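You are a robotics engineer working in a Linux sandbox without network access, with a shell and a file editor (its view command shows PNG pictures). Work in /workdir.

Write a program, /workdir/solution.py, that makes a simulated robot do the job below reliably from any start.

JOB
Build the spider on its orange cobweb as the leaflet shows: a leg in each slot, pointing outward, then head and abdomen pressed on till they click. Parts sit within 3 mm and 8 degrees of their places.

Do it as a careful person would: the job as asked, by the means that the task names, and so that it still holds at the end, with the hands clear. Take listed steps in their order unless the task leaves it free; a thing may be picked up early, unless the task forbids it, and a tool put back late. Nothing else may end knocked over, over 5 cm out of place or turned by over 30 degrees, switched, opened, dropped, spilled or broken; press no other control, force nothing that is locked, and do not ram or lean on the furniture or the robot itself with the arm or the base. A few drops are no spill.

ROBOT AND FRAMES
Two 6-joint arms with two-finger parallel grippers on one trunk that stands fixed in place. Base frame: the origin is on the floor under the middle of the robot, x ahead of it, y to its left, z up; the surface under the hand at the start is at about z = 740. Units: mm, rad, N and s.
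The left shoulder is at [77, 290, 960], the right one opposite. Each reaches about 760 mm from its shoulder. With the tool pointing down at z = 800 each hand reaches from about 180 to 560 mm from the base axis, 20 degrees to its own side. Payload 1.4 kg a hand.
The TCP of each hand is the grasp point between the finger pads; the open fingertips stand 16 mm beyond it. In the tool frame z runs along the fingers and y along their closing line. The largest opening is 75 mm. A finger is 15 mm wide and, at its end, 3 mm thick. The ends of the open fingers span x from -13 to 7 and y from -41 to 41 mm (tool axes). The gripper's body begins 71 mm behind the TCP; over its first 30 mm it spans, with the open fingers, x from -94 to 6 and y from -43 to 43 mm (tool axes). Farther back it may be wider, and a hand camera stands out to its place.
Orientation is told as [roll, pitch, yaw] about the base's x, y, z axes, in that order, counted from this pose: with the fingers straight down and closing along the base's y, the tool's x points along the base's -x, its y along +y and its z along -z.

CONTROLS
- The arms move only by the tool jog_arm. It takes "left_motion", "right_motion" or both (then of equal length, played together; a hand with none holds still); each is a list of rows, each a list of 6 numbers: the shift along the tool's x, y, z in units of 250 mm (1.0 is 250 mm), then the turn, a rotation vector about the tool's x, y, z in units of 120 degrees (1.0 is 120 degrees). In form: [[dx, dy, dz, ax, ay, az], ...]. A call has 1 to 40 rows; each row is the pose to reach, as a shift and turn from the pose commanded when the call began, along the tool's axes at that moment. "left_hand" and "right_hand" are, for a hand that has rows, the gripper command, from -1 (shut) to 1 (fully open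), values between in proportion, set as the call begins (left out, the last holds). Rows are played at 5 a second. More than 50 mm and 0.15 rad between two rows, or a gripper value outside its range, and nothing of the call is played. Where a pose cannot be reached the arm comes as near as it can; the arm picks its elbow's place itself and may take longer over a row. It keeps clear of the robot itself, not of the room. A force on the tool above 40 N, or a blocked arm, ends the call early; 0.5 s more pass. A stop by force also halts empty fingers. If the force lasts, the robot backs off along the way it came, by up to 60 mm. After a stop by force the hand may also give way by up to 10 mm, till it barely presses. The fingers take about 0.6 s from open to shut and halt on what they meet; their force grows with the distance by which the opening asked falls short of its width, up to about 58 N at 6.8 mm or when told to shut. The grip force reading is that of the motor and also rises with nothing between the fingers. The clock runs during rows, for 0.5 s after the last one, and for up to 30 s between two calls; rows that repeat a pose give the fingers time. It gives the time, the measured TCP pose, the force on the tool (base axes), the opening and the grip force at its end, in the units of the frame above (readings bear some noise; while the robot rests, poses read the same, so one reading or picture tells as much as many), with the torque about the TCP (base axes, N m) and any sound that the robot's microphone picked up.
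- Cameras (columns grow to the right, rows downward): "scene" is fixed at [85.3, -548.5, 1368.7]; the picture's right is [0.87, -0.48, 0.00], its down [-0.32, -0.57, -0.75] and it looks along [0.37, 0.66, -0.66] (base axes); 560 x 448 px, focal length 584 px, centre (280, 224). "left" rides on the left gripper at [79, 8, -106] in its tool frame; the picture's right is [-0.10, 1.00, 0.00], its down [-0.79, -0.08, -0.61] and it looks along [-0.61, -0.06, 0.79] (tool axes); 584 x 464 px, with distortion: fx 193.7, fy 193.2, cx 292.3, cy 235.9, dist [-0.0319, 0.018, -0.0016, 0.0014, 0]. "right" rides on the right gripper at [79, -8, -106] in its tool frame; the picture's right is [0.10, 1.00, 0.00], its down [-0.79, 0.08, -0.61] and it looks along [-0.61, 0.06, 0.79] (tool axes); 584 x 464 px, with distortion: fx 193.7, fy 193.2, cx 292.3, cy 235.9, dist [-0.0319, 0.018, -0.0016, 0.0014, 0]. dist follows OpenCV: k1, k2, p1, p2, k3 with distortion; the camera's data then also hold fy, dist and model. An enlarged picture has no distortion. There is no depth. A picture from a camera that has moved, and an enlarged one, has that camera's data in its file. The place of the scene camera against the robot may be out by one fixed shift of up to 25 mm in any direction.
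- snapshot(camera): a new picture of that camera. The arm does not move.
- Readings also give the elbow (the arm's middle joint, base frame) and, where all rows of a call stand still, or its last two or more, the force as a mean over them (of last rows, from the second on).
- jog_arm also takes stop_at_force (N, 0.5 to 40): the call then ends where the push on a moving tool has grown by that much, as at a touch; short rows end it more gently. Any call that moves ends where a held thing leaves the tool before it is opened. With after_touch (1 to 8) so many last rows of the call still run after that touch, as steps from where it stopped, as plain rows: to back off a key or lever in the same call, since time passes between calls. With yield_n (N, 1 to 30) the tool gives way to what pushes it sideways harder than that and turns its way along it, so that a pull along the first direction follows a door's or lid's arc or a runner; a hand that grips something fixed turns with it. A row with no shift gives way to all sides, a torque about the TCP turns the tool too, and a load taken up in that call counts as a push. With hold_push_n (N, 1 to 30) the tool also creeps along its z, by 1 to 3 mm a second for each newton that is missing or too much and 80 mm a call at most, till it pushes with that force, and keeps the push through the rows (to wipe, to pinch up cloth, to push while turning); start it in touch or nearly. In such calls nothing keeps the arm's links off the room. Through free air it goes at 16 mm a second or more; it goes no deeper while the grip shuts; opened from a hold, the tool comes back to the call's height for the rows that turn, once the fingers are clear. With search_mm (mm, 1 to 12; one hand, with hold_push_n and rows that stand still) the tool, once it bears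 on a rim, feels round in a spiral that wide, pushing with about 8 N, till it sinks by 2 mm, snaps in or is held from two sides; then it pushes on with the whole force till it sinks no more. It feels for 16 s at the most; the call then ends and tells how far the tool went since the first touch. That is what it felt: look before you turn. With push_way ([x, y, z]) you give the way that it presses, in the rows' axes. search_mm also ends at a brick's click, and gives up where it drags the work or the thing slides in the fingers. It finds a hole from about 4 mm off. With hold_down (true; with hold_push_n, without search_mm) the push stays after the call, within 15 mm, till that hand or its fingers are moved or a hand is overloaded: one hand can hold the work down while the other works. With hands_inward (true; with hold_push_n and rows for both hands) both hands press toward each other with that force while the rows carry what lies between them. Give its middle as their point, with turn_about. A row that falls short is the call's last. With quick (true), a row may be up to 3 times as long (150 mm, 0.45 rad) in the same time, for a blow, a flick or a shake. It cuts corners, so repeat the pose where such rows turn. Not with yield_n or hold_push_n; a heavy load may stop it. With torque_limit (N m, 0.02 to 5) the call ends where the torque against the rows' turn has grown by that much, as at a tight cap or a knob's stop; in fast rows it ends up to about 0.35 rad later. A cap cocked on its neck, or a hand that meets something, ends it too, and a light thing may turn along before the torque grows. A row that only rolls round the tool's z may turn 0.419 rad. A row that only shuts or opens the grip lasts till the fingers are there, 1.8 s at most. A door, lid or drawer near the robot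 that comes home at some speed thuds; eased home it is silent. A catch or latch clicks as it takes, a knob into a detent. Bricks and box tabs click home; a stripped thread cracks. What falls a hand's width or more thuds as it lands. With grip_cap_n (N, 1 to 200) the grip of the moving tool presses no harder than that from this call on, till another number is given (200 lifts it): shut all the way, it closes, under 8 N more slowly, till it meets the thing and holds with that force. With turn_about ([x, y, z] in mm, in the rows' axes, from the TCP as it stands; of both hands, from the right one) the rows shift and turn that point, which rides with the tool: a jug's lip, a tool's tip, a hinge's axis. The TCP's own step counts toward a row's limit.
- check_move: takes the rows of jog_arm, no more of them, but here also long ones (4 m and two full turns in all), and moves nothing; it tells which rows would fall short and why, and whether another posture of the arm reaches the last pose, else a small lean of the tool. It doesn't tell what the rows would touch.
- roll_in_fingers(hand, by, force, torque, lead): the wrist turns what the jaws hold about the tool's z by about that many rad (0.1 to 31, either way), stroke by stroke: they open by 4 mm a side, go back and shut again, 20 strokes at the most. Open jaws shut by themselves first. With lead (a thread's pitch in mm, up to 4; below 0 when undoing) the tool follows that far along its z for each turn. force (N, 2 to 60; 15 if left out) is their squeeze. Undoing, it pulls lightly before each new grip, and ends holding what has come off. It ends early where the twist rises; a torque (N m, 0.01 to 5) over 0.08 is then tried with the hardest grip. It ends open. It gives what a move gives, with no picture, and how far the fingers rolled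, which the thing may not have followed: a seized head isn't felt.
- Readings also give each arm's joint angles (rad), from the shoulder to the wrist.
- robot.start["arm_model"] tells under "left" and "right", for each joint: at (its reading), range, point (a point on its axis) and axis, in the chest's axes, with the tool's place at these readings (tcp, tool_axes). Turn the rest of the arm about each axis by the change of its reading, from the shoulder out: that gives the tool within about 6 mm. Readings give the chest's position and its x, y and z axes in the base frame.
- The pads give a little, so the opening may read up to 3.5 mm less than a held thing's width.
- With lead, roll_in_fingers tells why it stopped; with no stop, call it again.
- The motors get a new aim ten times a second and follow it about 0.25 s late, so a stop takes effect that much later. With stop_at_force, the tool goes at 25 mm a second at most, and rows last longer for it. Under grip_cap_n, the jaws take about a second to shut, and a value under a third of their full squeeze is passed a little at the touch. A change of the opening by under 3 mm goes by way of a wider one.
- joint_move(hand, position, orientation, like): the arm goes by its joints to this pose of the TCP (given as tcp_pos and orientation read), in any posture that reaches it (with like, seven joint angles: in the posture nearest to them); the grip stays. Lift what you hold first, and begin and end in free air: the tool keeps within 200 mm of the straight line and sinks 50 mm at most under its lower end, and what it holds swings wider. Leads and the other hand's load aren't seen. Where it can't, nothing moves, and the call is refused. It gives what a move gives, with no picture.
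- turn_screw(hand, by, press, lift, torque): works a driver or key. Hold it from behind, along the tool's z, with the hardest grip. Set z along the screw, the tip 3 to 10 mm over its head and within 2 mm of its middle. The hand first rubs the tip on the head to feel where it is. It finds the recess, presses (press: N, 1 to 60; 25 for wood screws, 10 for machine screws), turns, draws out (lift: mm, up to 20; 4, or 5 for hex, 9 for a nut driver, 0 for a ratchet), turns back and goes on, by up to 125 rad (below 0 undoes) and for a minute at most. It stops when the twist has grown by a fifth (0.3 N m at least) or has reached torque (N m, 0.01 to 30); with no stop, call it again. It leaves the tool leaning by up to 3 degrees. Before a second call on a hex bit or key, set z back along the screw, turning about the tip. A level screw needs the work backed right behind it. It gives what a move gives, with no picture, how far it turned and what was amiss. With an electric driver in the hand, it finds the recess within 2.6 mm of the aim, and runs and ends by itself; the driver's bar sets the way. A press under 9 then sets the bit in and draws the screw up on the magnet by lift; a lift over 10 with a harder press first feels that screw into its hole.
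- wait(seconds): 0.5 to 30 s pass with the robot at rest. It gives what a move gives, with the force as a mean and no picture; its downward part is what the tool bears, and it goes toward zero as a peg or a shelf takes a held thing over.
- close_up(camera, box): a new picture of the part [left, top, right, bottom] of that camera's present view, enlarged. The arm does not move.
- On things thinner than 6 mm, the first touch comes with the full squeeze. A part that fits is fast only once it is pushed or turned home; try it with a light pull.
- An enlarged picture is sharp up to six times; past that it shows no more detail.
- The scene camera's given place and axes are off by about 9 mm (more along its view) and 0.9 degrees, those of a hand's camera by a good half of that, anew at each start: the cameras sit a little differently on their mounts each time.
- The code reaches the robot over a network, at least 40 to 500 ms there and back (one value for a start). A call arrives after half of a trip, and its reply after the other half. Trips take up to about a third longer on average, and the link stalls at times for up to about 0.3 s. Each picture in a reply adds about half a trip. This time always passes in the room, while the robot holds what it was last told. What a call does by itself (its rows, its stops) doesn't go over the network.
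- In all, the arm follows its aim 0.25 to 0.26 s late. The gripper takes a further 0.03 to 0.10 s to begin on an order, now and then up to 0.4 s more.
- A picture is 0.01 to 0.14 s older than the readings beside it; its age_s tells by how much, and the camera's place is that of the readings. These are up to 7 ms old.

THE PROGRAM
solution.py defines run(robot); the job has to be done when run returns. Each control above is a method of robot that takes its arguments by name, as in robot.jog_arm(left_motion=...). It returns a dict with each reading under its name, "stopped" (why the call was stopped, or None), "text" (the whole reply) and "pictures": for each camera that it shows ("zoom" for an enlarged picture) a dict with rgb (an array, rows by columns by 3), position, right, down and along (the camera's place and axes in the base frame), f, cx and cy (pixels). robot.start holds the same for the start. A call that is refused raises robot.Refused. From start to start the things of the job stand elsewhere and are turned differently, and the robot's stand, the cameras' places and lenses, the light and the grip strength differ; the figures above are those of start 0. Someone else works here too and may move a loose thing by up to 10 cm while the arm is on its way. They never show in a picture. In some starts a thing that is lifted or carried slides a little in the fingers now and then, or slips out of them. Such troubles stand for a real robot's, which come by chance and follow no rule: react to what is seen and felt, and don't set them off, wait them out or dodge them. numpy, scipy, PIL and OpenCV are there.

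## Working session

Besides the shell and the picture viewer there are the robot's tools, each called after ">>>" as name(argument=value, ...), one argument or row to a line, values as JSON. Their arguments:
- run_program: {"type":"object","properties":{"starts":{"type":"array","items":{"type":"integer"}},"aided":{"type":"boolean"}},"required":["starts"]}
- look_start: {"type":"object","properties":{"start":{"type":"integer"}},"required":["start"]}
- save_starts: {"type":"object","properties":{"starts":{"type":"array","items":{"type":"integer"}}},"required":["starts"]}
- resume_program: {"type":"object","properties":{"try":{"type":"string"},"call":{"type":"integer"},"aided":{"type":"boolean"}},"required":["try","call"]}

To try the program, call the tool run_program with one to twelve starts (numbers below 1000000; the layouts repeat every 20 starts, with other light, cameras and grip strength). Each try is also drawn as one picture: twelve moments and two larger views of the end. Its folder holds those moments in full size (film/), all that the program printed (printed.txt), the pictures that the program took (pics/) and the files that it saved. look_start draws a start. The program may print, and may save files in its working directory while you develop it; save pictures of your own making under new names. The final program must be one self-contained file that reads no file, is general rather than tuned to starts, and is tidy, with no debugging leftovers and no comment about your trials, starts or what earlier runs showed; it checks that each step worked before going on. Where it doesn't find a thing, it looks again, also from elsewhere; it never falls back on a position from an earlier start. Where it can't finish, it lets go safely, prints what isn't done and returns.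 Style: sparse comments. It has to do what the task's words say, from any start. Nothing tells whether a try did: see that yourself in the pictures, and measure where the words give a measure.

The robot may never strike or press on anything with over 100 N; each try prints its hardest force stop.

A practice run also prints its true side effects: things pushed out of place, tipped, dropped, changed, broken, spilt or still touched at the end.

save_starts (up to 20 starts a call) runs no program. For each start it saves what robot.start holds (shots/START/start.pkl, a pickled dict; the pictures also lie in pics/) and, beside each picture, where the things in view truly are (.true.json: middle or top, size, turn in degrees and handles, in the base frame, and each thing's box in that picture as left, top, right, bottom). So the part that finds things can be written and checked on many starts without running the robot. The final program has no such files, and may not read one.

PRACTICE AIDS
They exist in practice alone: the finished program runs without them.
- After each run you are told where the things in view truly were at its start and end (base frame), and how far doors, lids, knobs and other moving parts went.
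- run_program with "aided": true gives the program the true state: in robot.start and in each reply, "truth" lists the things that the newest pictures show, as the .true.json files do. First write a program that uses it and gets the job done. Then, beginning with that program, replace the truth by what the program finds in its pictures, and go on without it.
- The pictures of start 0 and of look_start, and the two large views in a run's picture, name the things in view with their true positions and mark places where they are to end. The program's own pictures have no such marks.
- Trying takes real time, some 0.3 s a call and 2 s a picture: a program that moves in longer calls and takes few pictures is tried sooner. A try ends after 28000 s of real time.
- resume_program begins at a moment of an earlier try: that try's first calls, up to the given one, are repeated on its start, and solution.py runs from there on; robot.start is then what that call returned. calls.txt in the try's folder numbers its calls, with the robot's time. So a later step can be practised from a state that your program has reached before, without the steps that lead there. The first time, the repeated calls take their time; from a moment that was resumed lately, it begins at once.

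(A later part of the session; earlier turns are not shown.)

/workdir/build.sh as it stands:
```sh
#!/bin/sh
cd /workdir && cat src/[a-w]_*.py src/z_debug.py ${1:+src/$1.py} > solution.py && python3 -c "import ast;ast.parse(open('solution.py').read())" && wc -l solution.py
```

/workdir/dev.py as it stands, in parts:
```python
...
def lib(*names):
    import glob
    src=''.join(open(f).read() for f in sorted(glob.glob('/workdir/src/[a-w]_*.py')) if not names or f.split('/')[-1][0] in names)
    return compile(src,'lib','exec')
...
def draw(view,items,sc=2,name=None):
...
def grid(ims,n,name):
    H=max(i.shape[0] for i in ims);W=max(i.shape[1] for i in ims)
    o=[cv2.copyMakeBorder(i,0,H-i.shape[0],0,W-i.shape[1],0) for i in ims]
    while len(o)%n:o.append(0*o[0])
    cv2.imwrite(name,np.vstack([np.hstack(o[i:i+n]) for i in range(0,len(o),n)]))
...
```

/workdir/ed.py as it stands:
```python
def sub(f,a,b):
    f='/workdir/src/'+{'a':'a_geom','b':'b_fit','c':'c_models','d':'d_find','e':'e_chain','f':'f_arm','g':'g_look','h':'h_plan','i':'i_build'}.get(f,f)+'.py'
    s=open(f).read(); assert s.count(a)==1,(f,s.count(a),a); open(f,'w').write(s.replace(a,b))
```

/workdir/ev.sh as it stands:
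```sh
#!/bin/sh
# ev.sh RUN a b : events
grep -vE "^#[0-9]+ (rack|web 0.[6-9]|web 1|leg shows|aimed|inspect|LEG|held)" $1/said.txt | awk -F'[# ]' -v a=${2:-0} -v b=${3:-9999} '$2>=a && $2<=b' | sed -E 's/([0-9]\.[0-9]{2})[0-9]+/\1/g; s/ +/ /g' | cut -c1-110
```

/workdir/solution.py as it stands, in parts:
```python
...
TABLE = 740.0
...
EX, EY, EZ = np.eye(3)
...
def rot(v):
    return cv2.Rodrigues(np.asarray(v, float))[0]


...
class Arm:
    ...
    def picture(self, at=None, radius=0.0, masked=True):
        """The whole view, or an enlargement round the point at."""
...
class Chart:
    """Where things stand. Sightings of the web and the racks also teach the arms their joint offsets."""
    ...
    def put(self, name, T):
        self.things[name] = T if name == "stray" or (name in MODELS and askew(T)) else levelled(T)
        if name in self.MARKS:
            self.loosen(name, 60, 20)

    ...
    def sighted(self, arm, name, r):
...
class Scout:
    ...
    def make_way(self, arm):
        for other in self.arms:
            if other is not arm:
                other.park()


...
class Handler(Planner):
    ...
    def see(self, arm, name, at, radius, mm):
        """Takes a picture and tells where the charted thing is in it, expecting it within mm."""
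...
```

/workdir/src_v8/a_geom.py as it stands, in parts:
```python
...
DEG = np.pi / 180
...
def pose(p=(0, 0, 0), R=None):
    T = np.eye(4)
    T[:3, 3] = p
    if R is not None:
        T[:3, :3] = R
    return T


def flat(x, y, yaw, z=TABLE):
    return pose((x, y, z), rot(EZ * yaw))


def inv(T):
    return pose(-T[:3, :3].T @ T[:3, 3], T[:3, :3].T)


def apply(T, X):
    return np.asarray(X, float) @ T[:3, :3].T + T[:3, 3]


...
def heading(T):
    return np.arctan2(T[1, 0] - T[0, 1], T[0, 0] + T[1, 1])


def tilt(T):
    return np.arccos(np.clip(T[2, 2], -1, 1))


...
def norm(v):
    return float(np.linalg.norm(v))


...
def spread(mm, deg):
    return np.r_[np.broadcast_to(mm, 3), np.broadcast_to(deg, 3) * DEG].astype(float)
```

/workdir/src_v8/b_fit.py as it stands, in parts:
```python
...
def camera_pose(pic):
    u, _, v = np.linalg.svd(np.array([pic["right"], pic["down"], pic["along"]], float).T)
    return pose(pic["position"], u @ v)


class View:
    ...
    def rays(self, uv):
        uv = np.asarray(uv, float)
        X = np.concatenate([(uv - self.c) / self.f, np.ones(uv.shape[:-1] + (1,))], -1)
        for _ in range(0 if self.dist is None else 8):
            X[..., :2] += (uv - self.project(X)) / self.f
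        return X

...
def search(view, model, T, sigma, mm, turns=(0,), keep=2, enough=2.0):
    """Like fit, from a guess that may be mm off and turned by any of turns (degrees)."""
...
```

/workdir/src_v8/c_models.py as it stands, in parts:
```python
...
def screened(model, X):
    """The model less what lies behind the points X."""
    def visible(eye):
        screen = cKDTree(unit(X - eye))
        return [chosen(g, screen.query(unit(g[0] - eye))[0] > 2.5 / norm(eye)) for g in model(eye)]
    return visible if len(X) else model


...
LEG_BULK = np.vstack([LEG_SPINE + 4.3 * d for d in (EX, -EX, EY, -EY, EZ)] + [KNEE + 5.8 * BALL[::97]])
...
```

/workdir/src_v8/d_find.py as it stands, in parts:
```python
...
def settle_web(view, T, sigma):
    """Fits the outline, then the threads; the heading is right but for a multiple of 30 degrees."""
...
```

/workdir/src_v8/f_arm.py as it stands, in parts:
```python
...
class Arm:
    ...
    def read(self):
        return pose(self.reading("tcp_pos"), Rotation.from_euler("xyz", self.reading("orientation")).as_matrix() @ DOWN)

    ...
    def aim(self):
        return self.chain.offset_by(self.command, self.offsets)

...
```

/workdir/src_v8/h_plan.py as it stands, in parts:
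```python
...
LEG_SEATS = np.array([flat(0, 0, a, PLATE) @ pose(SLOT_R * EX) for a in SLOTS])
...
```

View /workdir/m1.png

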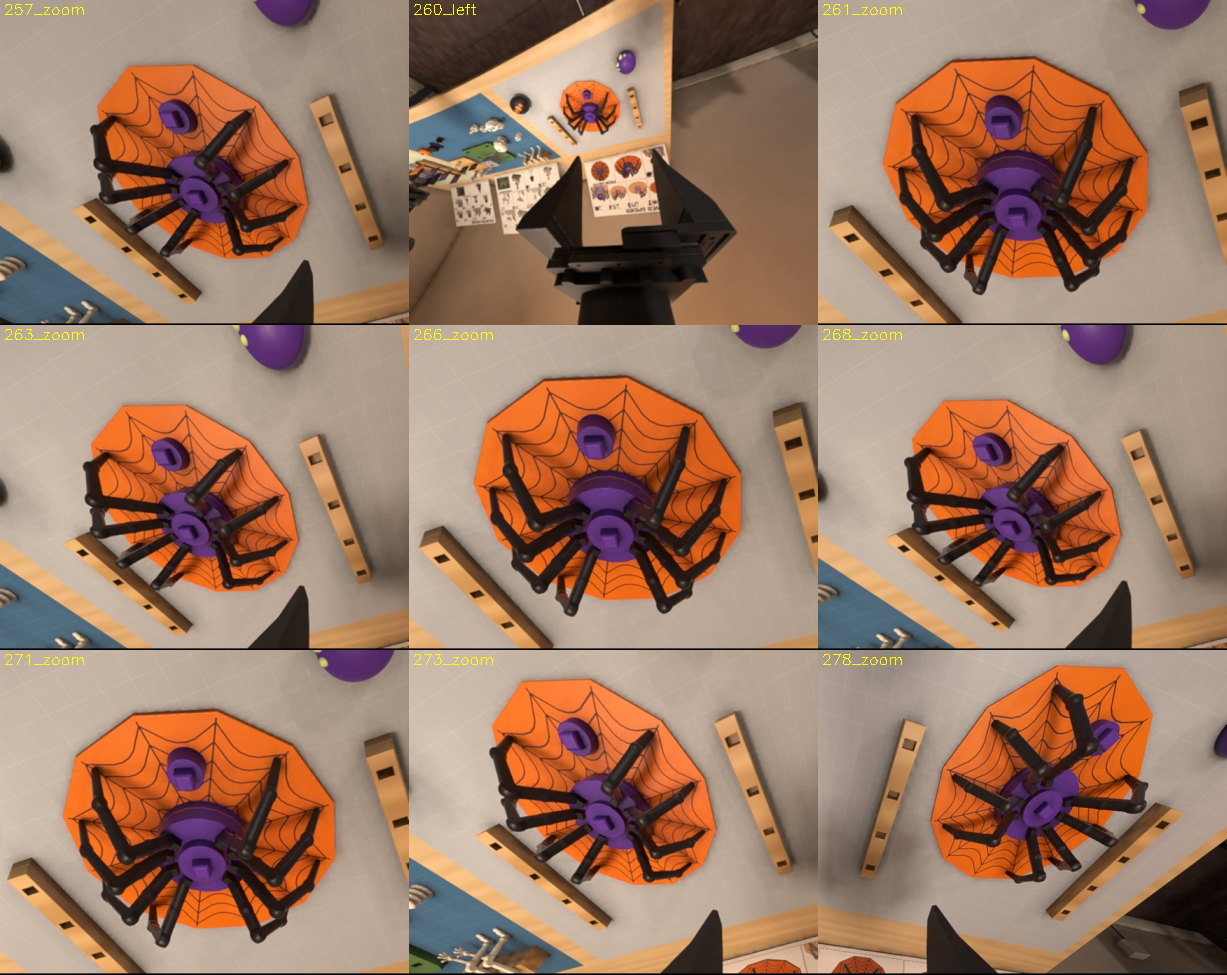

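```bash
cd /workdir && cat dev.py | head -40; cat > k22.py <<'E'
from dev import *
exec(lib('a','b','c','d','e','f','g','h','i'))
def load(n):
    f=f'/workdir/runs/043_start110/pics/{n}'
    P=json.load(open(f+'.json'));P['rgb']=cv2.imread(f+'.png')[...,::-1].copy();return P
legs=np.vstack([apply(S,LEG_BULK) for S in LEG_SEATS])
model=screened(web_and_slots,legs)
for n in ('257_zoom','263_zoom','268_zoom','273_zoom','278_zoom'):
    P=load(n);v=View(P);v.mask=np.zeros((v.h,v.w),np.uint8);cam=camera_pose(P)
    T=inv(cam)@flat(454,-19,72*DEG)
    r=settle_web(v,T,spread(25,4))
    T=r.T
    r=search(v,model,T,spread(8,1.5),20,enough=0.7)
    mid=v.rays(np.array([v.w,v.h])/2)
    S=inv(r.T);o=S[:3,3];d=S[:3,:3]@mid;aim=o+d*(15-o[2])/d[2]
    print(n,'share %.2f hits %d'%(r.share,r.hits),'aimed at (stand axes)',aim.round(0),'dist',norm(r.T[:3,3]).__round__(), 'tilt %.1f'%(tilt(cam@r.T)/DEG),(cam@r.T)[:3,3].round())
E
python3 k22.py; grep -h -B1 "^#[0-9]* inspect 0" runs/03[5-9]*/said.txt runs/04*/said.txt | grep " web " | awk '{print $3}' | sort -n | awk '{a[NR]=$1} END{print NR; for(i=1;i<=15;i++)printf a[i]" "; print "median",a[int(NR/2)]}'
```

```text
import json,cv2,numpy as np
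np.set_printoptions(precision=2,suppress=True,linewidth=160)
def load(path):
    path=path[:-4] if path.endswith('.png') else path
    P=json.load(open(path+'.json'))
    for k in('position','right','down','along','dist'):
        if k in P: P[k]=np.array(P[k],float)
    P['rgb']=cv2.imread(path+'.png')[...,::-1].copy(); return P
def KM(P): return np.array([[P['f'],0,P['cx']],[0,P.get('fy',P['f']),P['cy']],[0,0,1]])
def lib(*names):
    import glob
    src=''.join(open(f).read() for f in sorted(glob.glob('/workdir/src/[a-w]_*.py')) if not names or f.split('/')[-1][0] in names)
    return compile(src,'lib','exec')
def campose(P):
    T=np.eye(4);u,_,v=np.linalg.svd(np.array([P['right'],P['down'],P['along']]).T);T[:3,:3]=u@v;T[:3,3]=P['position'];return T
def draw(view,items,sc=2,name=None):
    im=cv2.resize(np.clip(view.rgb,0,255).astype(np.uint8),None,fx=sc,fy=sc,interpolation=cv2.INTER_CUBIC)[...,::-1].copy()
    for k,(model,T) in enumerate(items):
        col=[(0,255,0),(255,255,0),(0,255,255),(255,0,255)][k%4]
        for g in model(np.linalg.inv(T)[:3,3]):
            for p in (view.project(g[0]@T[:3,:3].T+T[:3,3])+0.5)*sc-0.5:
                if abs(p).max()<5000: cv2.circle(im,tuple(int(round(a*16)) for a in p),12,col,-1,cv2.LINE_AA,4)
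    if name: cv2.imwrite(name,im)
    return im
def grid(ims,n,name):
    H=max(i.shape[0] for i in ims);W=max(i.shape[1] for i in ims)
    o=[cv2.copyMakeBorder(i,0,H-i.shape[0],0,W-i.shape[1],0) for i in ims]
    while len(o)%n:o.append(0*o[0])
    cv2.imwrite(name,np.vstack([np.hstack(o[i:i+n]) for i in range(0,len(o),n)]))
def bundle(G,views,Ts,mk,p0,sp,reaches=(8,6,4,3,3),fix=None):
    """joint fit of shape params p and one pose per view; mk(p) gives a model with a fixed set of marks per eye"""
    p=np.array(p0,float);Ts=list(Ts);n=len(p);sp=np.broadcast_to(sp,n)
    for reach in reaches:
        rows=[];models=[mk(p+0.01*e) for e in np.eye(n)];m0=mk(p)
        for k,(v,T) in enumerate(zip(views,Ts)):
            eye=np.linalg.inv(T)[:3,3]
            X0=np.vstack([g[0] for g in m0(eye)])
            X,uv,nn,R=G['responses'](v,T,m0,reach);d,w=G['peaks'](R,reach)
            from scipy.spatial import cKDTree
            idx=cKDTree(X0).query(X)[1]
257_zoom share 0.10 hits 27 aimed at (stand axes) [  2. -14.  15.] dist 350 tilt 4.1 [455. -32. 732.]
263_zoom share 0.11 hits 30 aimed at (stand axes) [ 9. -6. 15.] dist 331 tilt 4.1 [455. -18. 745.]
268_zoom share 0.15 hits 36 aimed at (stand axes) [25.  3. 15.] dist 339 tilt 5.2 [458. -35. 747.]
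273_zoom share 0.97 hits 272 aimed at (stand axes) [ 2.  2. 15.] dist 342 tilt 5.5 [468. -28. 747.]
278_zoom share 0.98 hits 293 aimed at (stand axes) [ -2. -11.  15.] dist 342 tilt 1.6 [446. -10. 743.]
82
0.86 0.86 0.87 0.89 0.89 0.90 0.91 0.91 0.91 0.93 0.93 0.94 0.94 0.94 0.94 median 0.97
```

```bash
cd /workdir && cat > k22.py <<'E'
from dev import *
exec(lib('a','b','c','d','e','f','g','h','i'))
legs=np.vstack([apply(S,LEG_BULK) for S in LEG_SEATS])
model=screened(web_and_slots,legs);ims=[]
for n in ('257_zoom','263_zoom','268_zoom','273_zoom'):
    P=load(f'/workdir/runs/043_start110/pics/{n}');v=View(P);v.mask=np.zeros((v.h,v.w),np.uint8);cam=camera_pose(P)
    print({k:P[k] for k in P if k!='rgb'})
    T0=inv(cam)@flat(454,-19,72*DEG)
    best=None
    for dx in (-20,0,20):
      for dy in (-20,0,20):
        r=settle_web(v,T0@pose((dx,dy,0)),spread(25,4))
        r=search(v,model,r.T,spread(8,1.5),8,(0,-5,5))
        if best is None or r.hits>best.hits: best=r
    r=best;mid=v.rays(np.array([v.w,v.h])/2)
    S=inv(r.T);o=S[:3,3];d=S[:3,:3]@mid;aim=o+d*(15-o[2])/d[2]
    print(n,'share %.2f hits %d'%(r.share,r.hits),'aim',aim.round(0),'tilt %.1f'%(tilt(cam@r.T)/DEG),(cam@r.T)[:3,3].round(),heading(cam@r.T)/DEG)
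    ims.append(draw(v,[(model,r.T)],1))
grid(ims,2,'m1.png')
E
python3 k22.py
```

```text
{'position': array([ 413.2,  164.4, 1018.5]), 'right': array([0.36, 0.93, 0.04]), 'down': array([ 0.6 , -0.26,  0.76]), 'along': array([ 0.72, -0.25, -0.65]), 'f': 355.8, 'cx': 530.3, 'cy': 396.1, 'age_s': 0.115}
257_zoom share 0.29 hits 81 aim [ 7. 25. 15.] tilt 7.2 [488. -48. 741.] 68.19972708610402
{'position': array([ 414.1,  168.3, 1016.1]), 'right': array([0.35, 0.94, 0.04]), 'down': array([ 0.6 , -0.26,  0.75]), 'along': array([ 0.72, -0.24, -0.65]), 'f': 346.4, 'cx': 521.7, 'cy': 396.1, 'age_s': 0.127}
263_zoom share 0.17 hits 43 aim [17. 32. 15.] tilt 11.0 [488. -58. 716.] 67.6141802878565
{'position': array([ 409.4,  169.9, 1012.5]), 'right': array([0.35, 0.94, 0.04]), 'down': array([ 0.61, -0.26,  0.74]), 'along': array([ 0.71, -0.23, -0.67]), 'f': 351.4, 'cx': 529.5, 'cy': 389.4, 'age_s': 0.131}
268_zoom share 0.96 hits 267 aim [16. 32. 15.] tilt 8.0 [482. -33. 759.] 69.98696935677835
{'position': array([ 397.8,  167.9, 1018.1]), 'right': array([0.36, 0.93, 0.05]), 'down': array([ 0.56, -0.25,  0.79]), 'along': array([ 0.75, -0.25, -0.61]), 'f': 364.3, 'cx': 532.4, 'cy': 396.4, 'age_s': 0.108}
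273_zoom share 0.95 hits 276 aim [ 2.  2. 15.] tilt 5.4 [468. -28. 747.] 70.13013756956147
```

View /workdir/m1.png

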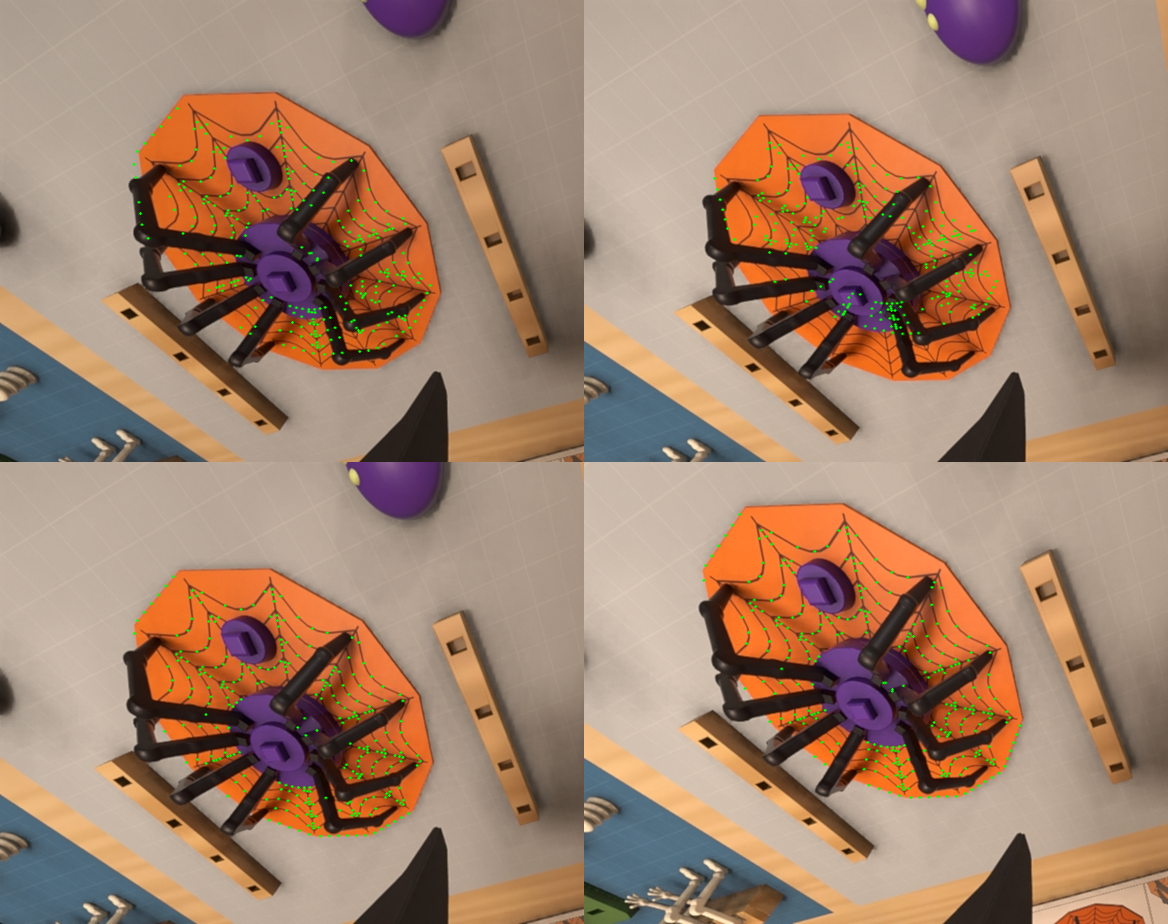

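```bash
cd /workdir && python3 - <<'E'
import glob,re,numpy as np
tour=[];after=[];alarms=[]
for f in sorted(glob.glob('runs/0[34]*/said.txt')):
    L=open(f).read().split('\n')
    def vec(l): return np.array([float(v) for v in re.search(r'\[(.*?)\]',l).group(1).split()])
    for i,l in enumerate(L):
        if re.match(r'#\d+ inspect 0',l):
            ws=[x for x in L[max(0,i-2):i] if re.match(r'#\d+ web \d',x)]
            for x in ws: v=vec(x);tour.append((np.hypot(*v[:2]),np.hypot(*v[3:5]),f[5:-9]))
            nxt=[x for x in L[i:] if re.match(r'#\d+ web \d',x)]
            if nxt: after.append((np.hypot(*vec(nxt[0])[:2]),f[5:-9]))
        if 'web is not where' in l: alarms.append((f[5:-9],L[i-1][:80]))
t=np.array([v[0] for v in tour]);print(len(t),np.percentile(t,[50,75,90,97,100]).round(1));print([(round(a),round(b,1),c) for a,b,c in sorted(tour)[-10:]])
a=np.array([v[0] for v in after]);print('next sighting',np.percentile(a,[50,90,97,100]).round(1))
for x in alarms:print(x)
E
```

```text
208 [2.5 3.5 4.4 5.  8. ]
[(5, np.float64(0.3), '030_start52'), (5, np.float64(0.2), '038_start36'), (5, np.float64(0.4), '035_start93'), (5, np.float64(0.8), '030_start60'), (5, np.float64(0.7), '042_start60'), (5, np.float64(0.4), '030_start65'), (5, np.float64(0.8), '035_start93'), (6, np.float64(0.5), '032_start34'), (6, np.float64(0.4), '037_start12'), (8, np.float64(0.9), '035_start90')]
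next sighting [2.  3.3 4.7 6.4]
('033_start79', '#260 web 0.97 149 [-35.23  22.48  -0.06   0.14  -0.22   2.77]')
('036_start14', '#274 web 0.08 22 [  2.63  -9.01 -11.11  -2.32  -0.24   4.89]')
('036_start14', '#348 web 0.10 14 [ 5.62  3.83 -7.26  0.35  0.52 -1.06]')
('036_start15', '#240 web 0.11 32 [-5.83 27.57 -0.83 -2.55  0.63  4.06]')
('036_start15', '#331 web 0.11 17 [23.57 21.01 15.1   0.81  0.99 -6.16]')
('036_start3', '#152 web 0.12 46 [ 5.56 -7.07  0.31 -1.28  2.19  2.22]')
('036_start3', '#330 web 0.14 18 [ 28.44 -18.61  -7.4    0.38   1.65  -0.53]')
('036_start4', '#227 web 0.09 32 [-9.41  7.2   3.51  0.63 -1.49 -0.12]')
('036_start4', '#338 web 0.17 24 [18.52 -5.46  2.33 -2.02 -4.32 -0.92]')
('036_start7', '#99 web 0.09 36 [  2.76 -23.87   1.54   0.84   1.87  -0.28]')
('036_start7', '#326 web 0.12 24 [  0.74 -15.21   7.03  -1.15  -1.72   0.25]')
('036_start9', '#192 web 0.10 33 [ 7.69 32.97  1.37  3.26 -0.16 -3.08]')
('036_start9', '#285 web 0.10 15 [ 7.59 19.23  8.23  2.86 -3.64  5.27]')
('036_start9', '#297 web 0.16 6 [ 24.1    6.9  -42.59  -1.42   2.58  -2.87]')
('037_start12', '#132 web 0.12 44 [10.07 34.04 -7.82 -1.2  -2.22  4.05]')
('037_start12', '#264 web 0.15 18 [-19.32 -25.04  -0.96  -0.47   2.9    0.72]')
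('037_start14', '#237 web 0.08 22 [  2.59 -13.39  -5.55   0.09   0.85  -0.57]')
('037_start14', '#337 web 0.13 18 [-7.58 24.2   4.15  2.04  0.45 -0.58]')
('037_start15', '#229 web 0.12 33 [14.99 19.59  6.89 -0.57 -1.86 -0.91]')
('037_start15', '#338 web 0.11 18 [15.68 23.07 11.74 -2.61  0.48 -3.95]')
('037_start2', '#168 web 0.17 64 [ 8.45 38.1   3.45  8.42  0.02  2.04]')
('037_start4', '#225 web 0.08 31 [11.42 39.22  8.89  1.19 -0.11  0.01]')
('037_start4', '#336 web 0.15 19 [ 15.42 -19.05 -13.49   0.94   1.45  -2.24]')
('037_start9', '#192 web 0.09 33 [14.33 38.36  2.37  1.82  0.78 -1.83]')
('037_start9', '#287 web 0.12 18 [16.57 25.15  0.14  0.7   0.92 -5.36]')
('038_start31', '#28 web 0.10 49 [ -2.61 -38.91  -2.82  -0.19  -0.39  -2.43]')
```

```bash
cd /workdir && python3 - <<'E'
import glob,re,numpy as np
for f in sorted(glob.glob('runs/03[3-8]*/said.txt')):
    L=open(f).read().split('\n')
    for i,l in enumerate(L):
        if 'web is not where' in l:
            n=[x for x in L[i+1:] if re.match(r'#\d+ web \d',x)][:1]
            print(f[5:-9],re.sub(r' +',' ',n[0][:70]) if n else '')
E
cat > k23.py <<'E'
from dev import *
exec(lib('a','b','c','d','e','f','g','h','i'))
legs=np.vstack([apply(S,LEG_BULK) for S in LEG_SEATS])
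model=screened(web_and_slots,legs);ims=[]
for n,(x,y,a) in (('006_zoom',(527,-19,13)),('068_zoom',(454,-19,72)),('244_zoom',(454,-19,72)),('254_zoom',(454,-19,72)),('257_zoom',(480,-40,70)),('261_zoom',(454,-19,72)),('263_zoom',(480,-35,70)),('266_zoom',(454,-19,72)),('271_zoom',(454,-19,72)),('273_zoom',(454,-19,72))):
    P=load(f'/workdir/runs/043_start110/pics/{n}');v=View(P);v.mask=np.zeros((v.h,v.w),np.uint8);cam=camera_pose(P)
    T0=inv(cam)@flat(x,y,a*DEG);m=model if int(n[:3])>250 else web_and_slots
    best=None
    for dx in (0,-20,20):
      for dy in (0,-20,20):
        if best is not None and best.share>0.8: break
        for r in (search(v,m,T0@pose((dx,dy,0)),spread(16,4),30,(0,-5,5),3,0.8),search(v,m,settle_web(v,T0@pose((dx,dy,0)),spread(25,4)).T,spread(8,2),8,(0,-5,5))):
          if best is None or r.hits>best.hits: best=r
    r=best;mid=v.rays(np.array([v.w,v.h])/2)
    S=inv(r.T);o=S[:3,3];d=S[:3,:3]@mid;aim=o+d*(15-o[2])/d[2]
    W=cam@r.T
    print(n,'share %.2f'%r.share,'aim',aim.round(0),'raw web',W[:3,3].round(),'normal',(W[:2,2]/DEG).round(1),'yaw %.1f'%(heading(W)/DEG),'cam',cam[:3,3].round())
    if n in('244_zoom','254_zoom','068_zoom','261_zoom'): ims.append(draw(v,[(m,r.T)],1))
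grid(ims,2,'m1.png')
E
python3 k23.py
```

```text
033_start79 #268 web 1.00 99 [-3.52 -3.79 0.17 0.12 -0.12 -0.22]
036_start14 #279 web 0.92 259 [ 0.44 -3.89 -3.56 -0.1 0.49 -0.33]
036_start14 #358 web 1.00 68 [-1.02 -3.32 0.09 -0.41 -0.03 0.54]
036_start15 #246 web 0.96 258 [ 0.48 -0.74 -0.85 0.02 -0.09 0.11]
036_start15 #339 web 0.99 97 [-0.29 -1.77 -0.28 -0.04 0.08 -0.2 ]
036_start3 #176 web 0.97 375 [-2.03 4.7 -2.99 0.07 0.65 -0.09]
036_start3 #353 web 0.92 147 [ 1.22 -0.14 0.38 0.16 -0.05 0.08]
036_start4 #238 web 0.86 315 [ 2.85 -0.84 0.82 0.11 0.02 -0.52]
036_start4 #346 web 0.97 88 [-0.59 -0.99 0. 0.05 -0.09 -0.38]
036_start7 #133 web 0.95 448 [-5.67 1.14 1.12 -0.51 0.57 -0.47]
036_start7 #337 web 0.88 198 [ 2.01 4.48 0.62 -0.05 -0.06 0.44]
036_start9 #203 web 0.91 310 [-2.8 0.56 0.94 -0.44 0.44 -0.09]
036_start9 #293 web 1.00 107 [-3.31 -1.21 -0.62 0.03 0. -0.14]
036_start9 
037_start12 #141 web 0.94 419 [ 3.07 -1.04 0.81 -0.01 -0.43 -0.31]
037_start12 #287 web 0.88 94 [ 2.06 -2. -0.71 0.27 0.08 0.16]
037_start14 #242 web 0.92 261 [-0.67 -4.18 -3.58 -0.19 0.47 -0.19]
037_start14 #371 web 0.95 226 [-0.43 0.95 0.35 0.28 -0.08 0.26]
037_start15 #235 web 0.97 259 [ 0.94 -1.08 -1.09 0.05 -0.01 -0.02]
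037_start15 #354 web 0.94 235 [ 5.28 -1.28 -0.65 -0.09 0.06 -0.33]
037_start2 #179 web 0.95 349 [ 2.15 -1.9 0.66 -0.04 0.23 -0.41]
037_start4 #236 web 0.87 317 [ 2.11 -0.45 1.02 0.08 0.03 -0.42]
037_start4 #351 web 0.93 244 [ 0.4 -2.35 -0.79 -0.07 0.13 -0.08]
037_start9 #203 web 0.90 311 [-2.05 1.06 1.04 -0.39 0.48 -0.19]
037_start9 #301 web 0.98 275 [ 1.12 -0.94 -0.55 -0.06 0. -0.04]
038_start31 #42 web 0.92 496 [-2.39 0.19 2.63 0.11 0.55 -0.15]
006_zoom share 0.92 aim [-16.  11.  15.] raw web [546. -49. 779.] normal [-5.   2.1] yaw 11.4 cam [ 178.  156. 1122.]
068_zoom share 0.96 aim [-0.  1. 15.] raw web [451. -40. 756.] normal [-5.   2.6] yaw 70.7 cam [331.  10. 899.]
244_zoom share 0.62 aim [16. 19. 15.] raw web [443. -14. 738.] normal [ 1.7 -0.5] yaw 75.1 cam [478. -49. 988.]
254_zoom share 0.90 aim [32. 37. 15.] raw web [446. -15. 738.] normal [ 1.7 -0.7] yaw 74.4 cam [482. -44. 948.]
257_zoom share 0.98 aim [ 9. 26. 15.] raw web [486. -34. 763.] normal [-8.4  1.6] yaw 70.2 cam [ 413.  164. 1018.]
261_zoom share 0.95 aim [ 8. 32. 15.] raw web [464. -40. 760.] normal [-3.7  1.3] yaw 70.7 cam [ 181.  144. 1120.]
263_zoom share 0.97 aim [22. 36. 15.] raw web [489. -35. 766.] normal [-9.   1.9] yaw 70.0 cam [ 414.  168. 1016.]
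266_zoom share 0.94 aim [ 6. 28. 15.] raw web [460. -38. 756.] normal [-3.3  0.9] yaw 70.6 cam [ 182.  144. 1119.]
271_zoom share 0.95 aim [ 7. 33. 15.] raw web [468. -46. 770.] normal [-4.5  1.9] yaw 70.5 cam [ 180.  148. 1117.]
273_zoom share 0.97 aim [ 2.  2. 15.] raw web [468. -28. 747.] normal [-5.5  0.5] yaw 70.2 cam [ 398.  168. 1018.]
```

View /workdir/m1.png

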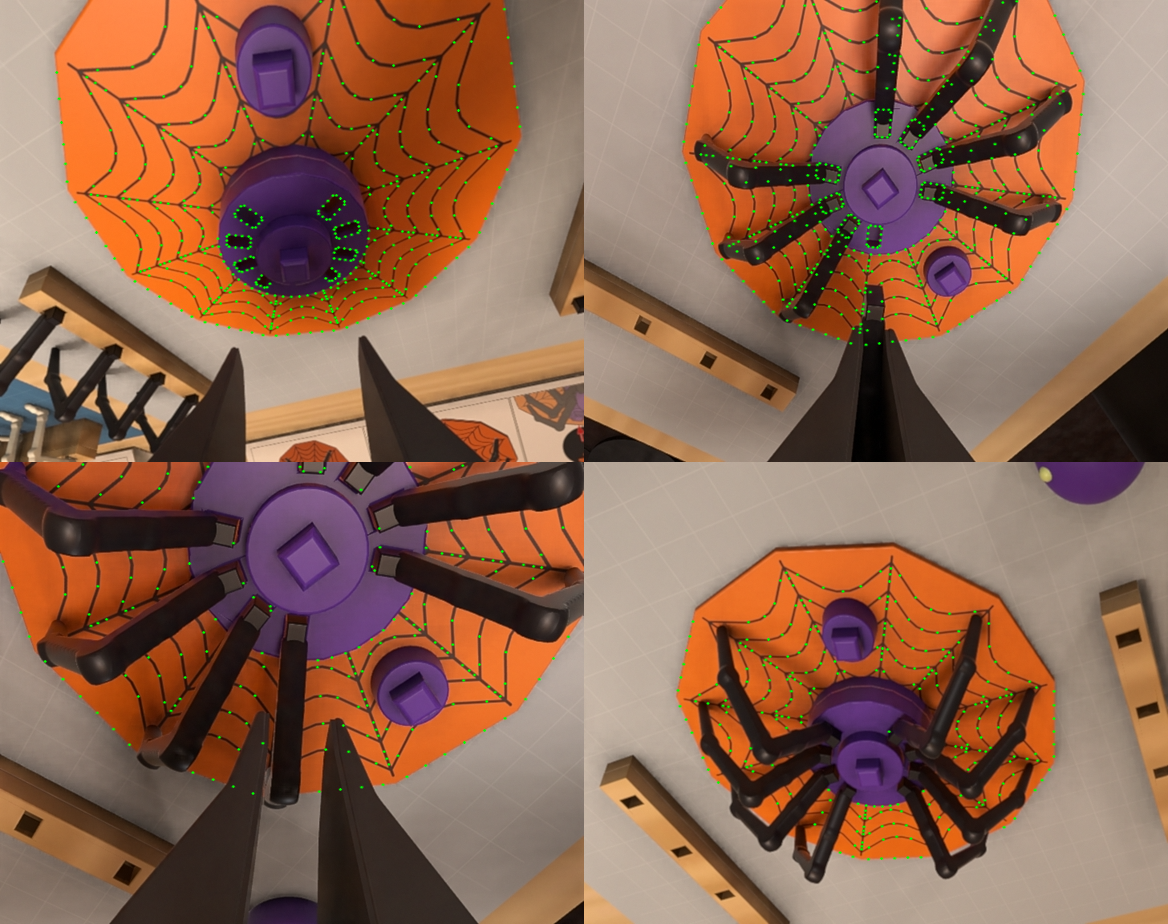

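```bash
cd /workdir && cp solution.py final_v8.py && python3 - <<'E'
from ed import sub
sub('i','''    def see(self, arm, name, at, radius, mm):
''','''    def see(self, arm, name, at, radius, mm, chart=True):
''')
sub('i','''        if name in Chart.MARKS:
            self.chart.sighted(arm, name, r)
        else:
            self.chart.put(name, arm.camera @ r.T)
''','''        if chart and name in Chart.MARKS:
            self.chart.sighted(arm, name, r)
        elif chart:
            self.chart.put(name, arm.camera @ r.T)
''')
sub('i','''        shots = []
        for arm in self.arms:
            self.make_way(arm)
            for offset in vantages:
                web = self.things["web"][:3, 3]
                target = np.maximum(web - back * EX, (270, -np.inf, TABLE))
''','''        shots, web = [], self.things["web"]
        target = np.maximum(web[:3, 3] - back * EX, (270, -np.inf, TABLE))
        for arm in self.arms:
            self.make_way(arm)
            for offset in vantages:
''')
sub('i','''                    seen = self.see(arm, "web", web + 15 * EZ, 125, 20)
                    camera = self.things["web"] @ inv(seen) @ arm.camera
                    shots.append((self.view, camera, self.things["web"]))
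                shots.append((arm.picture(), camera, self.things["web"]))
        return [(view, self.things["web"] @ inv(web) @ camera) for view, camera, web in shots]
''','''                    # From this far the stand tells the camera's pose better than the joints do.
                    camera = web @ inv(self.see(arm, "web", apply(web, 15 * EZ), 125, 50, chart=False)) @ camera
                    shots.append((self.view, camera))
                shots.append((arm.picture(), camera))
        return shots
''')
E
cat > k24.py <<'E'
from dev import *
exec(lib('a','b','c','d','e','f','g','h','i'))
legs=np.vstack([apply(S,LEG_BULK) for S in LEG_SEATS])
model=screened(web_and_slots,legs);rng=np.random.default_rng(0)
for n,(x,y,z) in (('257_zoom',(486,-34,763)),('263_zoom',(489,-35,766)),('273_zoom',(468,-28,747)),('278_zoom',(446,-10,743))):
    P=load(f'/workdir/runs/043_start110/pics/{n}');v=View(P);v.mask=np.zeros((v.h,v.w),np.uint8);cam=camera_pose(P)
    T0=inv(cam)@flat(x,y,70*DEG,z)
    true=max((search(v,model,settle_web(v,T0@pose((dx,dy,0)),spread(25,6)).T,spread(8,2),8,(0,-5,5)) for dx in (0,-10,10) for dy in (0,10,-10)),key=lambda r:r.hits)
    out=[]
    for deg in (0,2,-2,4,-4,5.5,-5.5):
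      for axis in (EX,EY):
        hub=pose((0,90,-60));T=hub@pose(R=rot(axis*deg*DEG))@inv(hub)@true.T
        r=search(v,model,T,spread(8,1.5),50,enough=0.7)
        if r.share<0.4: r=search(v,model,T,spread(16,3),35,(0,-5,5),3,0.6)
        out.append('%g:%.0fmm/%.2f/%.1f'%(deg,norm((inv(T)@r.T)[:2,3]),r.share,norm((inv(true.T)@r.T)[:3,3])))
    print(n,'%.2f'%true.share,*out)
E
time python3 k24.py
```

```text
257_zoom 0.97 0:0mm/0.97/0.0 0:0mm/0.97/0.0 2:13mm/0.97/0.0 2:12mm/0.97/0.1 -2:13mm/0.97/0.0 -2:12mm/0.97/0.0 4:26mm/0.97/0.1 4:24mm/0.97/0.1 -4:26mm/0.97/0.1 -4:24mm/0.97/0.0 5.5:31mm/0.20/10.2 5.5:33mm/0.97/0.1 -5.5:36mm/0.97/0.0 -5.5:22mm/0.18/12.1
263_zoom 0.97 0:0mm/0.97/0.0 0:0mm/0.97/0.0 2:13mm/0.97/0.0 2:12mm/0.97/0.0 -2:13mm/0.97/0.0 -2:12mm/0.97/0.1 4:25mm/0.97/0.0 4:24mm/0.97/0.1 -4:26mm/0.97/0.0 -4:24mm/0.97/0.1 5.5:28mm/0.20/11.3 5.5:33mm/0.97/0.1 -5.5:35mm/0.97/0.0 -5.5:14mm/0.13/22.4
273_zoom 0.97 0:0mm/0.97/0.0 0:0mm/0.97/0.0 2:13mm/0.96/0.0 2:12mm/0.96/0.0 -2:13mm/0.97/0.0 -2:12mm/0.97/0.0 4:26mm/0.96/0.0 4:24mm/0.96/0.1 -4:27mm/0.97/0.0 -4:25mm/0.97/0.1 5.5:22mm/0.21/19.7 5.5:34mm/0.96/0.1 -5.5:37mm/0.97/0.0 -5.5:13mm/0.12/25.0
278_zoom 0.98 0:0mm/0.98/0.0 0:0mm/0.98/0.0 2:13mm/0.98/0.0 2:12mm/0.98/0.1 -2:13mm/0.98/0.0 -2:12mm/0.98/0.1 4:27mm/0.98/0.0 4:24mm/0.97/0.1 -4:27mm/0.98/0.0 -4:24mm/0.98/0.1 5.5:22mm/0.15/17.7 5.5:19mm/0.13/14.3 -5.5:24mm/0.15/14.9 -5.5:33mm/0.98/0.1
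real	0m29.784s
user	0m37.638s
sys	0m0.196s
```

```bash
cd /workdir && rm -rf src_v9 && cp -r src src_v9 && ./build.sh x8
```

```text
2252 solution.py
```

>>> run_program(
  starts=[21,28,31,110],
)

```text
start 21: the program ran to its end; ended at 813 s after 419 calls; force stops 0; side effects: none; picture: runs/044_start21/film.png
truly, at the start (base frame, mm): cobweb stand middle [449.0, -23.0, 760.0], turned -85.0 degrees; spider leg middle [388.0, 154.0, 772.0], turned 90.0 degrees; spider leg middle [430.0, 154.0, 772.0], turned 90.0 degrees; spider leg middle [472.0, 154.0, 772.0], turned 90.0 degrees; spider leg middle [514.0, 154.0, 772.0], turned 90.0 degrees; spider leg middle [388.0, -190.0, 772.0], turned -90.0 degrees; spider leg middle [430.0, -190.0, 772.0], turned -90.0 degrees; spider leg middle [472.0, -190.0, 772.0], turned -90.0 degrees; spider leg middle [514.0, -190.0, 772.0], turned -90.0 degrees; spider head middle [603.0, 5.0, 753.0], turned 117.0 degrees; spider abdomen middle [282.0, -8.0, 761.0], turned 138.0 degrees; backbone middle [401.0, -338.0, 758.0], turned -70.0 degrees; ribcage middle [321.0, -358.0, 765.0], turned -98.0 degrees; leg bone middle [514.0, -331.0, 767.0], turned 180.0 degrees; leg bone middle [514.0, -369.0, 767.0], turned 180.0 degrees; grinning skull middle [402.0, -428.0, 773.0], turned -105.0 degrees
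truly, at the end (base frame, mm): cobweb stand middle [439.0, -14.0, 760.0], turned -88.0 degrees; spider leg middle [425.0, -67.0, 776.0], turned -106.0 degrees; spider leg middle [451.0, 39.0, 776.0], turned 77.0 degrees; spider leg middle [478.0, 25.0, 776.0], turned 44.0 degrees; spider leg middle [454.0, -67.0, 776.0], turned -74.0 degrees; spider leg middle [399.0, -51.0, 776.0], turned -138.0 degrees; spider leg middle [396.0, 19.0, 776.0], turned 142.0 degrees; spider leg middle [420.0, 37.0, 776.0], turned 110.0 degrees; spider leg middle [480.0, -50.0, 776.0], turned -42.0 degrees; spider head middle [439.0, -14.0, 785.0], turned -88.0 degrees; spider abdomen middle [506.0, -12.0, 777.0], turned -88.0 degrees; ribcage middle [321.0, -358.0, 765.0], turned -98.0 degrees; pelvis middle [316.0, -458.0, 753.0], turned -80.0 degrees; grinning skull middle [402.0, -428.0, 773.0], turned -105.0 degrees; backbone middle [401.0, -338.0, 758.0], turned -70.0 degrees; leg bone middle [514.0, -369.0, 767.0], turned 180.0 degrees
let fall leg
Setback: injected
let fall leg
Setback: injected
[]
calls 419 pics 136 cpu 69

start 28: the program ran to its end; ended at 928 s after 449 calls; force stops 0; side effects: none; picture: runs/044_start28/film.png
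truly, at the start (base frame, mm): cobweb stand middle [550.0, 30.0, 760.0], turned 1.0 degrees; spider leg middle [438.0, 204.0, 772.0], turned 90.0 degrees; spider leg middle [480.0, 204.0, 772.0], turned 90.0 degrees; spider leg middle [522.0, 204.0, 772.0], turned 90.0 degrees; spider leg middle [564.0, 204.0, 772.0], turned 90.0 degrees; spider leg middle [438.0, -140.0, 772.0], turned -90.0 degrees; spider leg middle [480.0, -140.0, 772.0], turned -90.0 degrees; spider leg middle [522.0, -140.0, 772.0], turned -90.0 degrees; spider leg middle [564.0, -140.0, 772.0], turned -90.0 degrees; spider head middle [329.0, -214.0, 753.0], turned 174.0 degrees; spider abdomen middle [378.0, 30.0, 761.0], turned 116.0 degrees; ribcage middle [371.0, -308.0, 765.0], turned -98.0 degrees; backbone middle [451.0, -288.0, 758.0], turned -70.0 degrees; grinning skull middle [452.0, -378.0, 773.0], turned -105.0 degrees; pelvis middle [366.0, -408.0, 753.0], turned -80.0 degrees; leg bone middle [564.0, -319.0, 767.0], turned 180.0 degrees
truly, at the end (base frame, mm): cobweb stand middle [427.0, 24.0, 760.0], turned -88.0 degrees; spider leg middle [412.0, -29.0, 776.0], turned -106.0 degrees; spider leg middle [386.0, -13.0, 776.0], turned -138.0 degrees; spider leg middle [439.0, 78.0, 776.0], turned 77.0 degrees; spider leg middle [465.0, 64.0, 776.0], turned 46.0 degrees; spider leg middle [384.0, 58.0, 776.0], turned 141.0 degrees; spider leg middle [468.0, -13.0, 776.0], turned -42.0 degrees; spider leg middle [408.0, 76.0, 776.0], turned 110.0 degrees; spider leg middle [442.0, -28.0, 776.0], turned -74.0 degrees; spider head middle [427.0, 24.0, 785.0], turned -87.0 degrees; spider abdomen middle [494.0, 26.0, 777.0], turned -88.0 degrees; pelvis middle [366.0, -408.0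, 753.0], turned -80.0 degrees; ribcage middle [371.0, -308.0, 765.0], turned -98.0 degrees; grinning skull middle [452.0, -378.0, 773.0], turned -105.0 degrees; backbone middle [451.0, -288.0, 758.0], turned -70.0 degrees; graveyard plinth middle [501.0, -543.0, 771.0], turned -90.0 degrees
let fall leg
Setback: injected
let fall leg
Setback: injected
Setback: the left hand met something on its way down
Setback: the left arm fell short: out of reach
Setback: the left hand met something on its way down
[]
calls 449 pics 150 cpu 114

start 31: the program ran to its end; ended at 772 s after 374 calls; force stops 0; side effects: none; picture: runs/044_start31/film.png
truly, at the start (base frame, mm): cobweb stand middle [490.0, 49.0, 760.0], turned -92.0 degrees; spider leg middle [438.0, 204.0, 772.0], turned 90.0 degrees; spider leg middle [480.0, 204.0, 772.0], turned 90.0 degrees; spider leg middle [522.0, 204.0, 772.0], turned 90.0 degrees; spider leg middle [564.0, 204.0, 772.0], turned 90.0 degrees; spider leg middle [438.0, -140.0, 772.0], turned -90.0 degrees; spider leg middle [480.0, -140.0, 772.0], turned -90.0 degrees; spider leg middle [522.0, -140.0, 772.0], turned -90.0 degrees; spider leg middle [564.0, -140.0, 772.0], turned -90.0 degrees; spider head middle [332.0, 225.0, 753.0], turned 127.0 degrees; spider abdomen middle [313.0, -113.0, 761.0], turned -118.0 degrees; ribcage middle [371.0, -308.0, 765.0], turned -98.0 degrees; backbone middle [451.0, -288.0, 758.0], turned -70.0 degrees; grinning skull middle [452.0, -378.0, 773.0], turned -105.0 degrees; leg bone middle [564.0, -281.0, 767.0], turned 180.0 degrees; pelvis middle [366.0, -408.0, 753.0], turned -80.0 degrees
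truly, at the end (base frame, mm): cobweb stand middle [462.0, 24.0, 760.0], turned -62.0 degrees; spider leg middle [499.0, -17.0, 776.0], turned -48.0 degrees; spider leg middle [480.0, 76.0, 776.0], turned 72.0 degrees; spider leg middle [450.0, 77.0, 776.0], turned 104.0 degrees; spider leg middle [442.0, -27.0, 776.0], turned -112.0 degrees; spider leg middle [515.0, 9.0, 776.0], turned -15.0 degrees; spider leg middle [409.0, 36.0, 776.0], turned 168.0 degrees; spider leg middle [424.0, 62.0, 776.0], turned 135.0 degrees; spider leg middle [472.0, -30.0, 776.0], turned -80.0 degrees; spider head middle [463.0, 24.0, 785.0], turned -63.0 degrees; spider abdomen middle [522.0, 55.0, 777.0], turned -62.0 degrees; pelvis middle [366.0, -408.0, 753.0], turned -80.0 degrees; ribcage middle [371.0, -308.0, 765.0], turned -98.0 degrees; grinning skull middle [452.0, -378.0, 773.0], turned -105.0 degrees; backbone middle [451.0, -288.0, 758.0], turned -70.0 degrees; graveyard plinth middle [501.0, -543.0, 771.0], turned -90.0 degrees
let fall leg
Setback: injected
let fall leg
Setback: injected
[]
calls 374 pics 123 cpu 63

start 110: the program ran to its end; ended at 805 s after 431 calls; force stops 0; side effects: none; picture: runs/044_start110/film.png
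truly, at the start (base frame, mm): cobweb stand middle [527.0, -19.0, 760.0], turned 13.0 degrees; spider leg middle [438.0, 154.0, 772.0], turned 90.0 degrees; spider leg middle [480.0, 154.0, 772.0], turned 90.0 degrees; spider leg middle [522.0, 154.0, 772.0], turned 90.0 degrees; spider leg middle [564.0, 154.0, 772.0], turned 90.0 degrees; spider leg middle [438.0, -190.0, 772.0], turned -90.0 degrees; spider leg middle [480.0, -190.0, 772.0], turned -90.0 degrees; spider leg middle [522.0, -190.0, 772.0], turned -90.0 degrees; spider leg middle [564.0, -190.0, 772.0], turned -90.0 degrees; spider head middle [350.0, -29.0, 753.0], turned -42.0 degrees; spider abdomen middle [348.0, -205.0, 761.0], turned 21.0 degrees; pelvis middle [366.0, -458.0, 753.0], turned -80.0 degrees; ribcage middle [371.0, -358.0, 765.0], turned -98.0 degrees; grinning skull middle [452.0, -428.0, 773.0], turned -105.0 degrees; graveyard plinth middle [501.0, -593.0, 771.0], turned -90.0 degrees; arm bone middle [565.0, -445.0, 768.0], turned 180.0 degrees
truly, at the end (base frame, mm): cobweb stand middle [463.0, -11.0, 760.0], turned 27.0 degrees; spider leg middle [411.0, 7.0, 776.0], turned 162.0 degrees; spider leg middle [410.0, -23.0, 776.0], turned -167.0 degrees; spider leg middle [514.0, -32.0, 776.0], turned -23.0 degrees; spider leg middle [517.0, -2.0, 776.0], turned 9.0 degrees; spider leg middle [451.0, -64.0, 776.0], turned -103.0 degrees; spider leg middle [505.0, 25.0, 776.0], turned 41.0 degrees; spider leg middle [479.0, 42.0, 776.0], turned 73.0 degrees; spider leg middle [425.0, -49.0, 776.0], turned -135.0 degrees; spider head middle [463.0, -11.0, 785.0], turned 27.0 degrees; spider abdomen middle [433.0, 49.0, 777.0], turned 27.0 degrees; ribcage middle [371.0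, -358.0, 765.0], turned -98.0 degrees; pelvis middle [366.0, -458.0, 753.0], turned -80.0 degrees; grinning skull middle [452.0, -428.0, 773.0], turned -105.0 degrees; backbone middle [451.0, -338.0, 758.0], turned -70.0 degrees; leg bone middle [564.0, -369.0, 767.0], turned 180.0 degrees
let fall leg
Setback: injected
let fall leg
Setback: injected
[]
calls 431 pics 133 cpu 74
```

```bash
cd /workdir && python3 final.py && cp solution.py final_v9.py && grep -c "say(\|inject" solution.py; ./ev.sh runs/044_start28 | grep -B9 -A4 "met something\|fell short" | head -70
```

```text
never read: ['_', 'layer', 'run']
undefined: []
unused in scan {'layer'}
unused in response {'scale'}
2177 lines; over 120: 0 max 120
0
#217 in hand 0.63 50 [-1.02 0.13 -0.58 -0.01 -0.03 -0.01] 6.9
#223 DOWN [ 0.29 -0.25 1.52 0.13 -0.34 0.14] [ 0.1 -1.5 7.3] False
#234 INTO web 5
#235 LET FALL leg (437.0 95.9 94.4 y9.8 t2.3)
#237 TROUBLE injected 
#237 DROPPED leg
#258 FOUND (445.2 168.9 3.4 y76.9 t89.6)
#258 STRAY left any 0.08 11.55 [-20. 0. 2.]
#262 stray 0.90 129 [ 1.48 -0.3 1.4 0.16 0.52 0.37]
#263 TROUBLE the left hand met something on its way down 
#264 TROUBLE the left arm fell short: out of reach 
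#284 FOUND (445.2 168.8 3.5 y76.9 t89.6)
#284 STRAY left any 0.07 11.55 [-20. 0. 2.]
#288 stray 0.91 129 [ 2.28 -0.26 1.28 0.17 0.31 0.41]
#289 TROUBLE the left hand met something on its way down 
#309 FOUND (445.0 168.8 3.8 y76.8 t89.6)
#309 STRAY left any 0.07 11.63 [0. 0. 0.]
#313 stray 0.90 126 [ 1.24 0.34 2. 0.51 0.04 -0.26]
#314 reached [ 0.89 0.6 -0.55 -0.39 0.11 -0.02] 1.8
```

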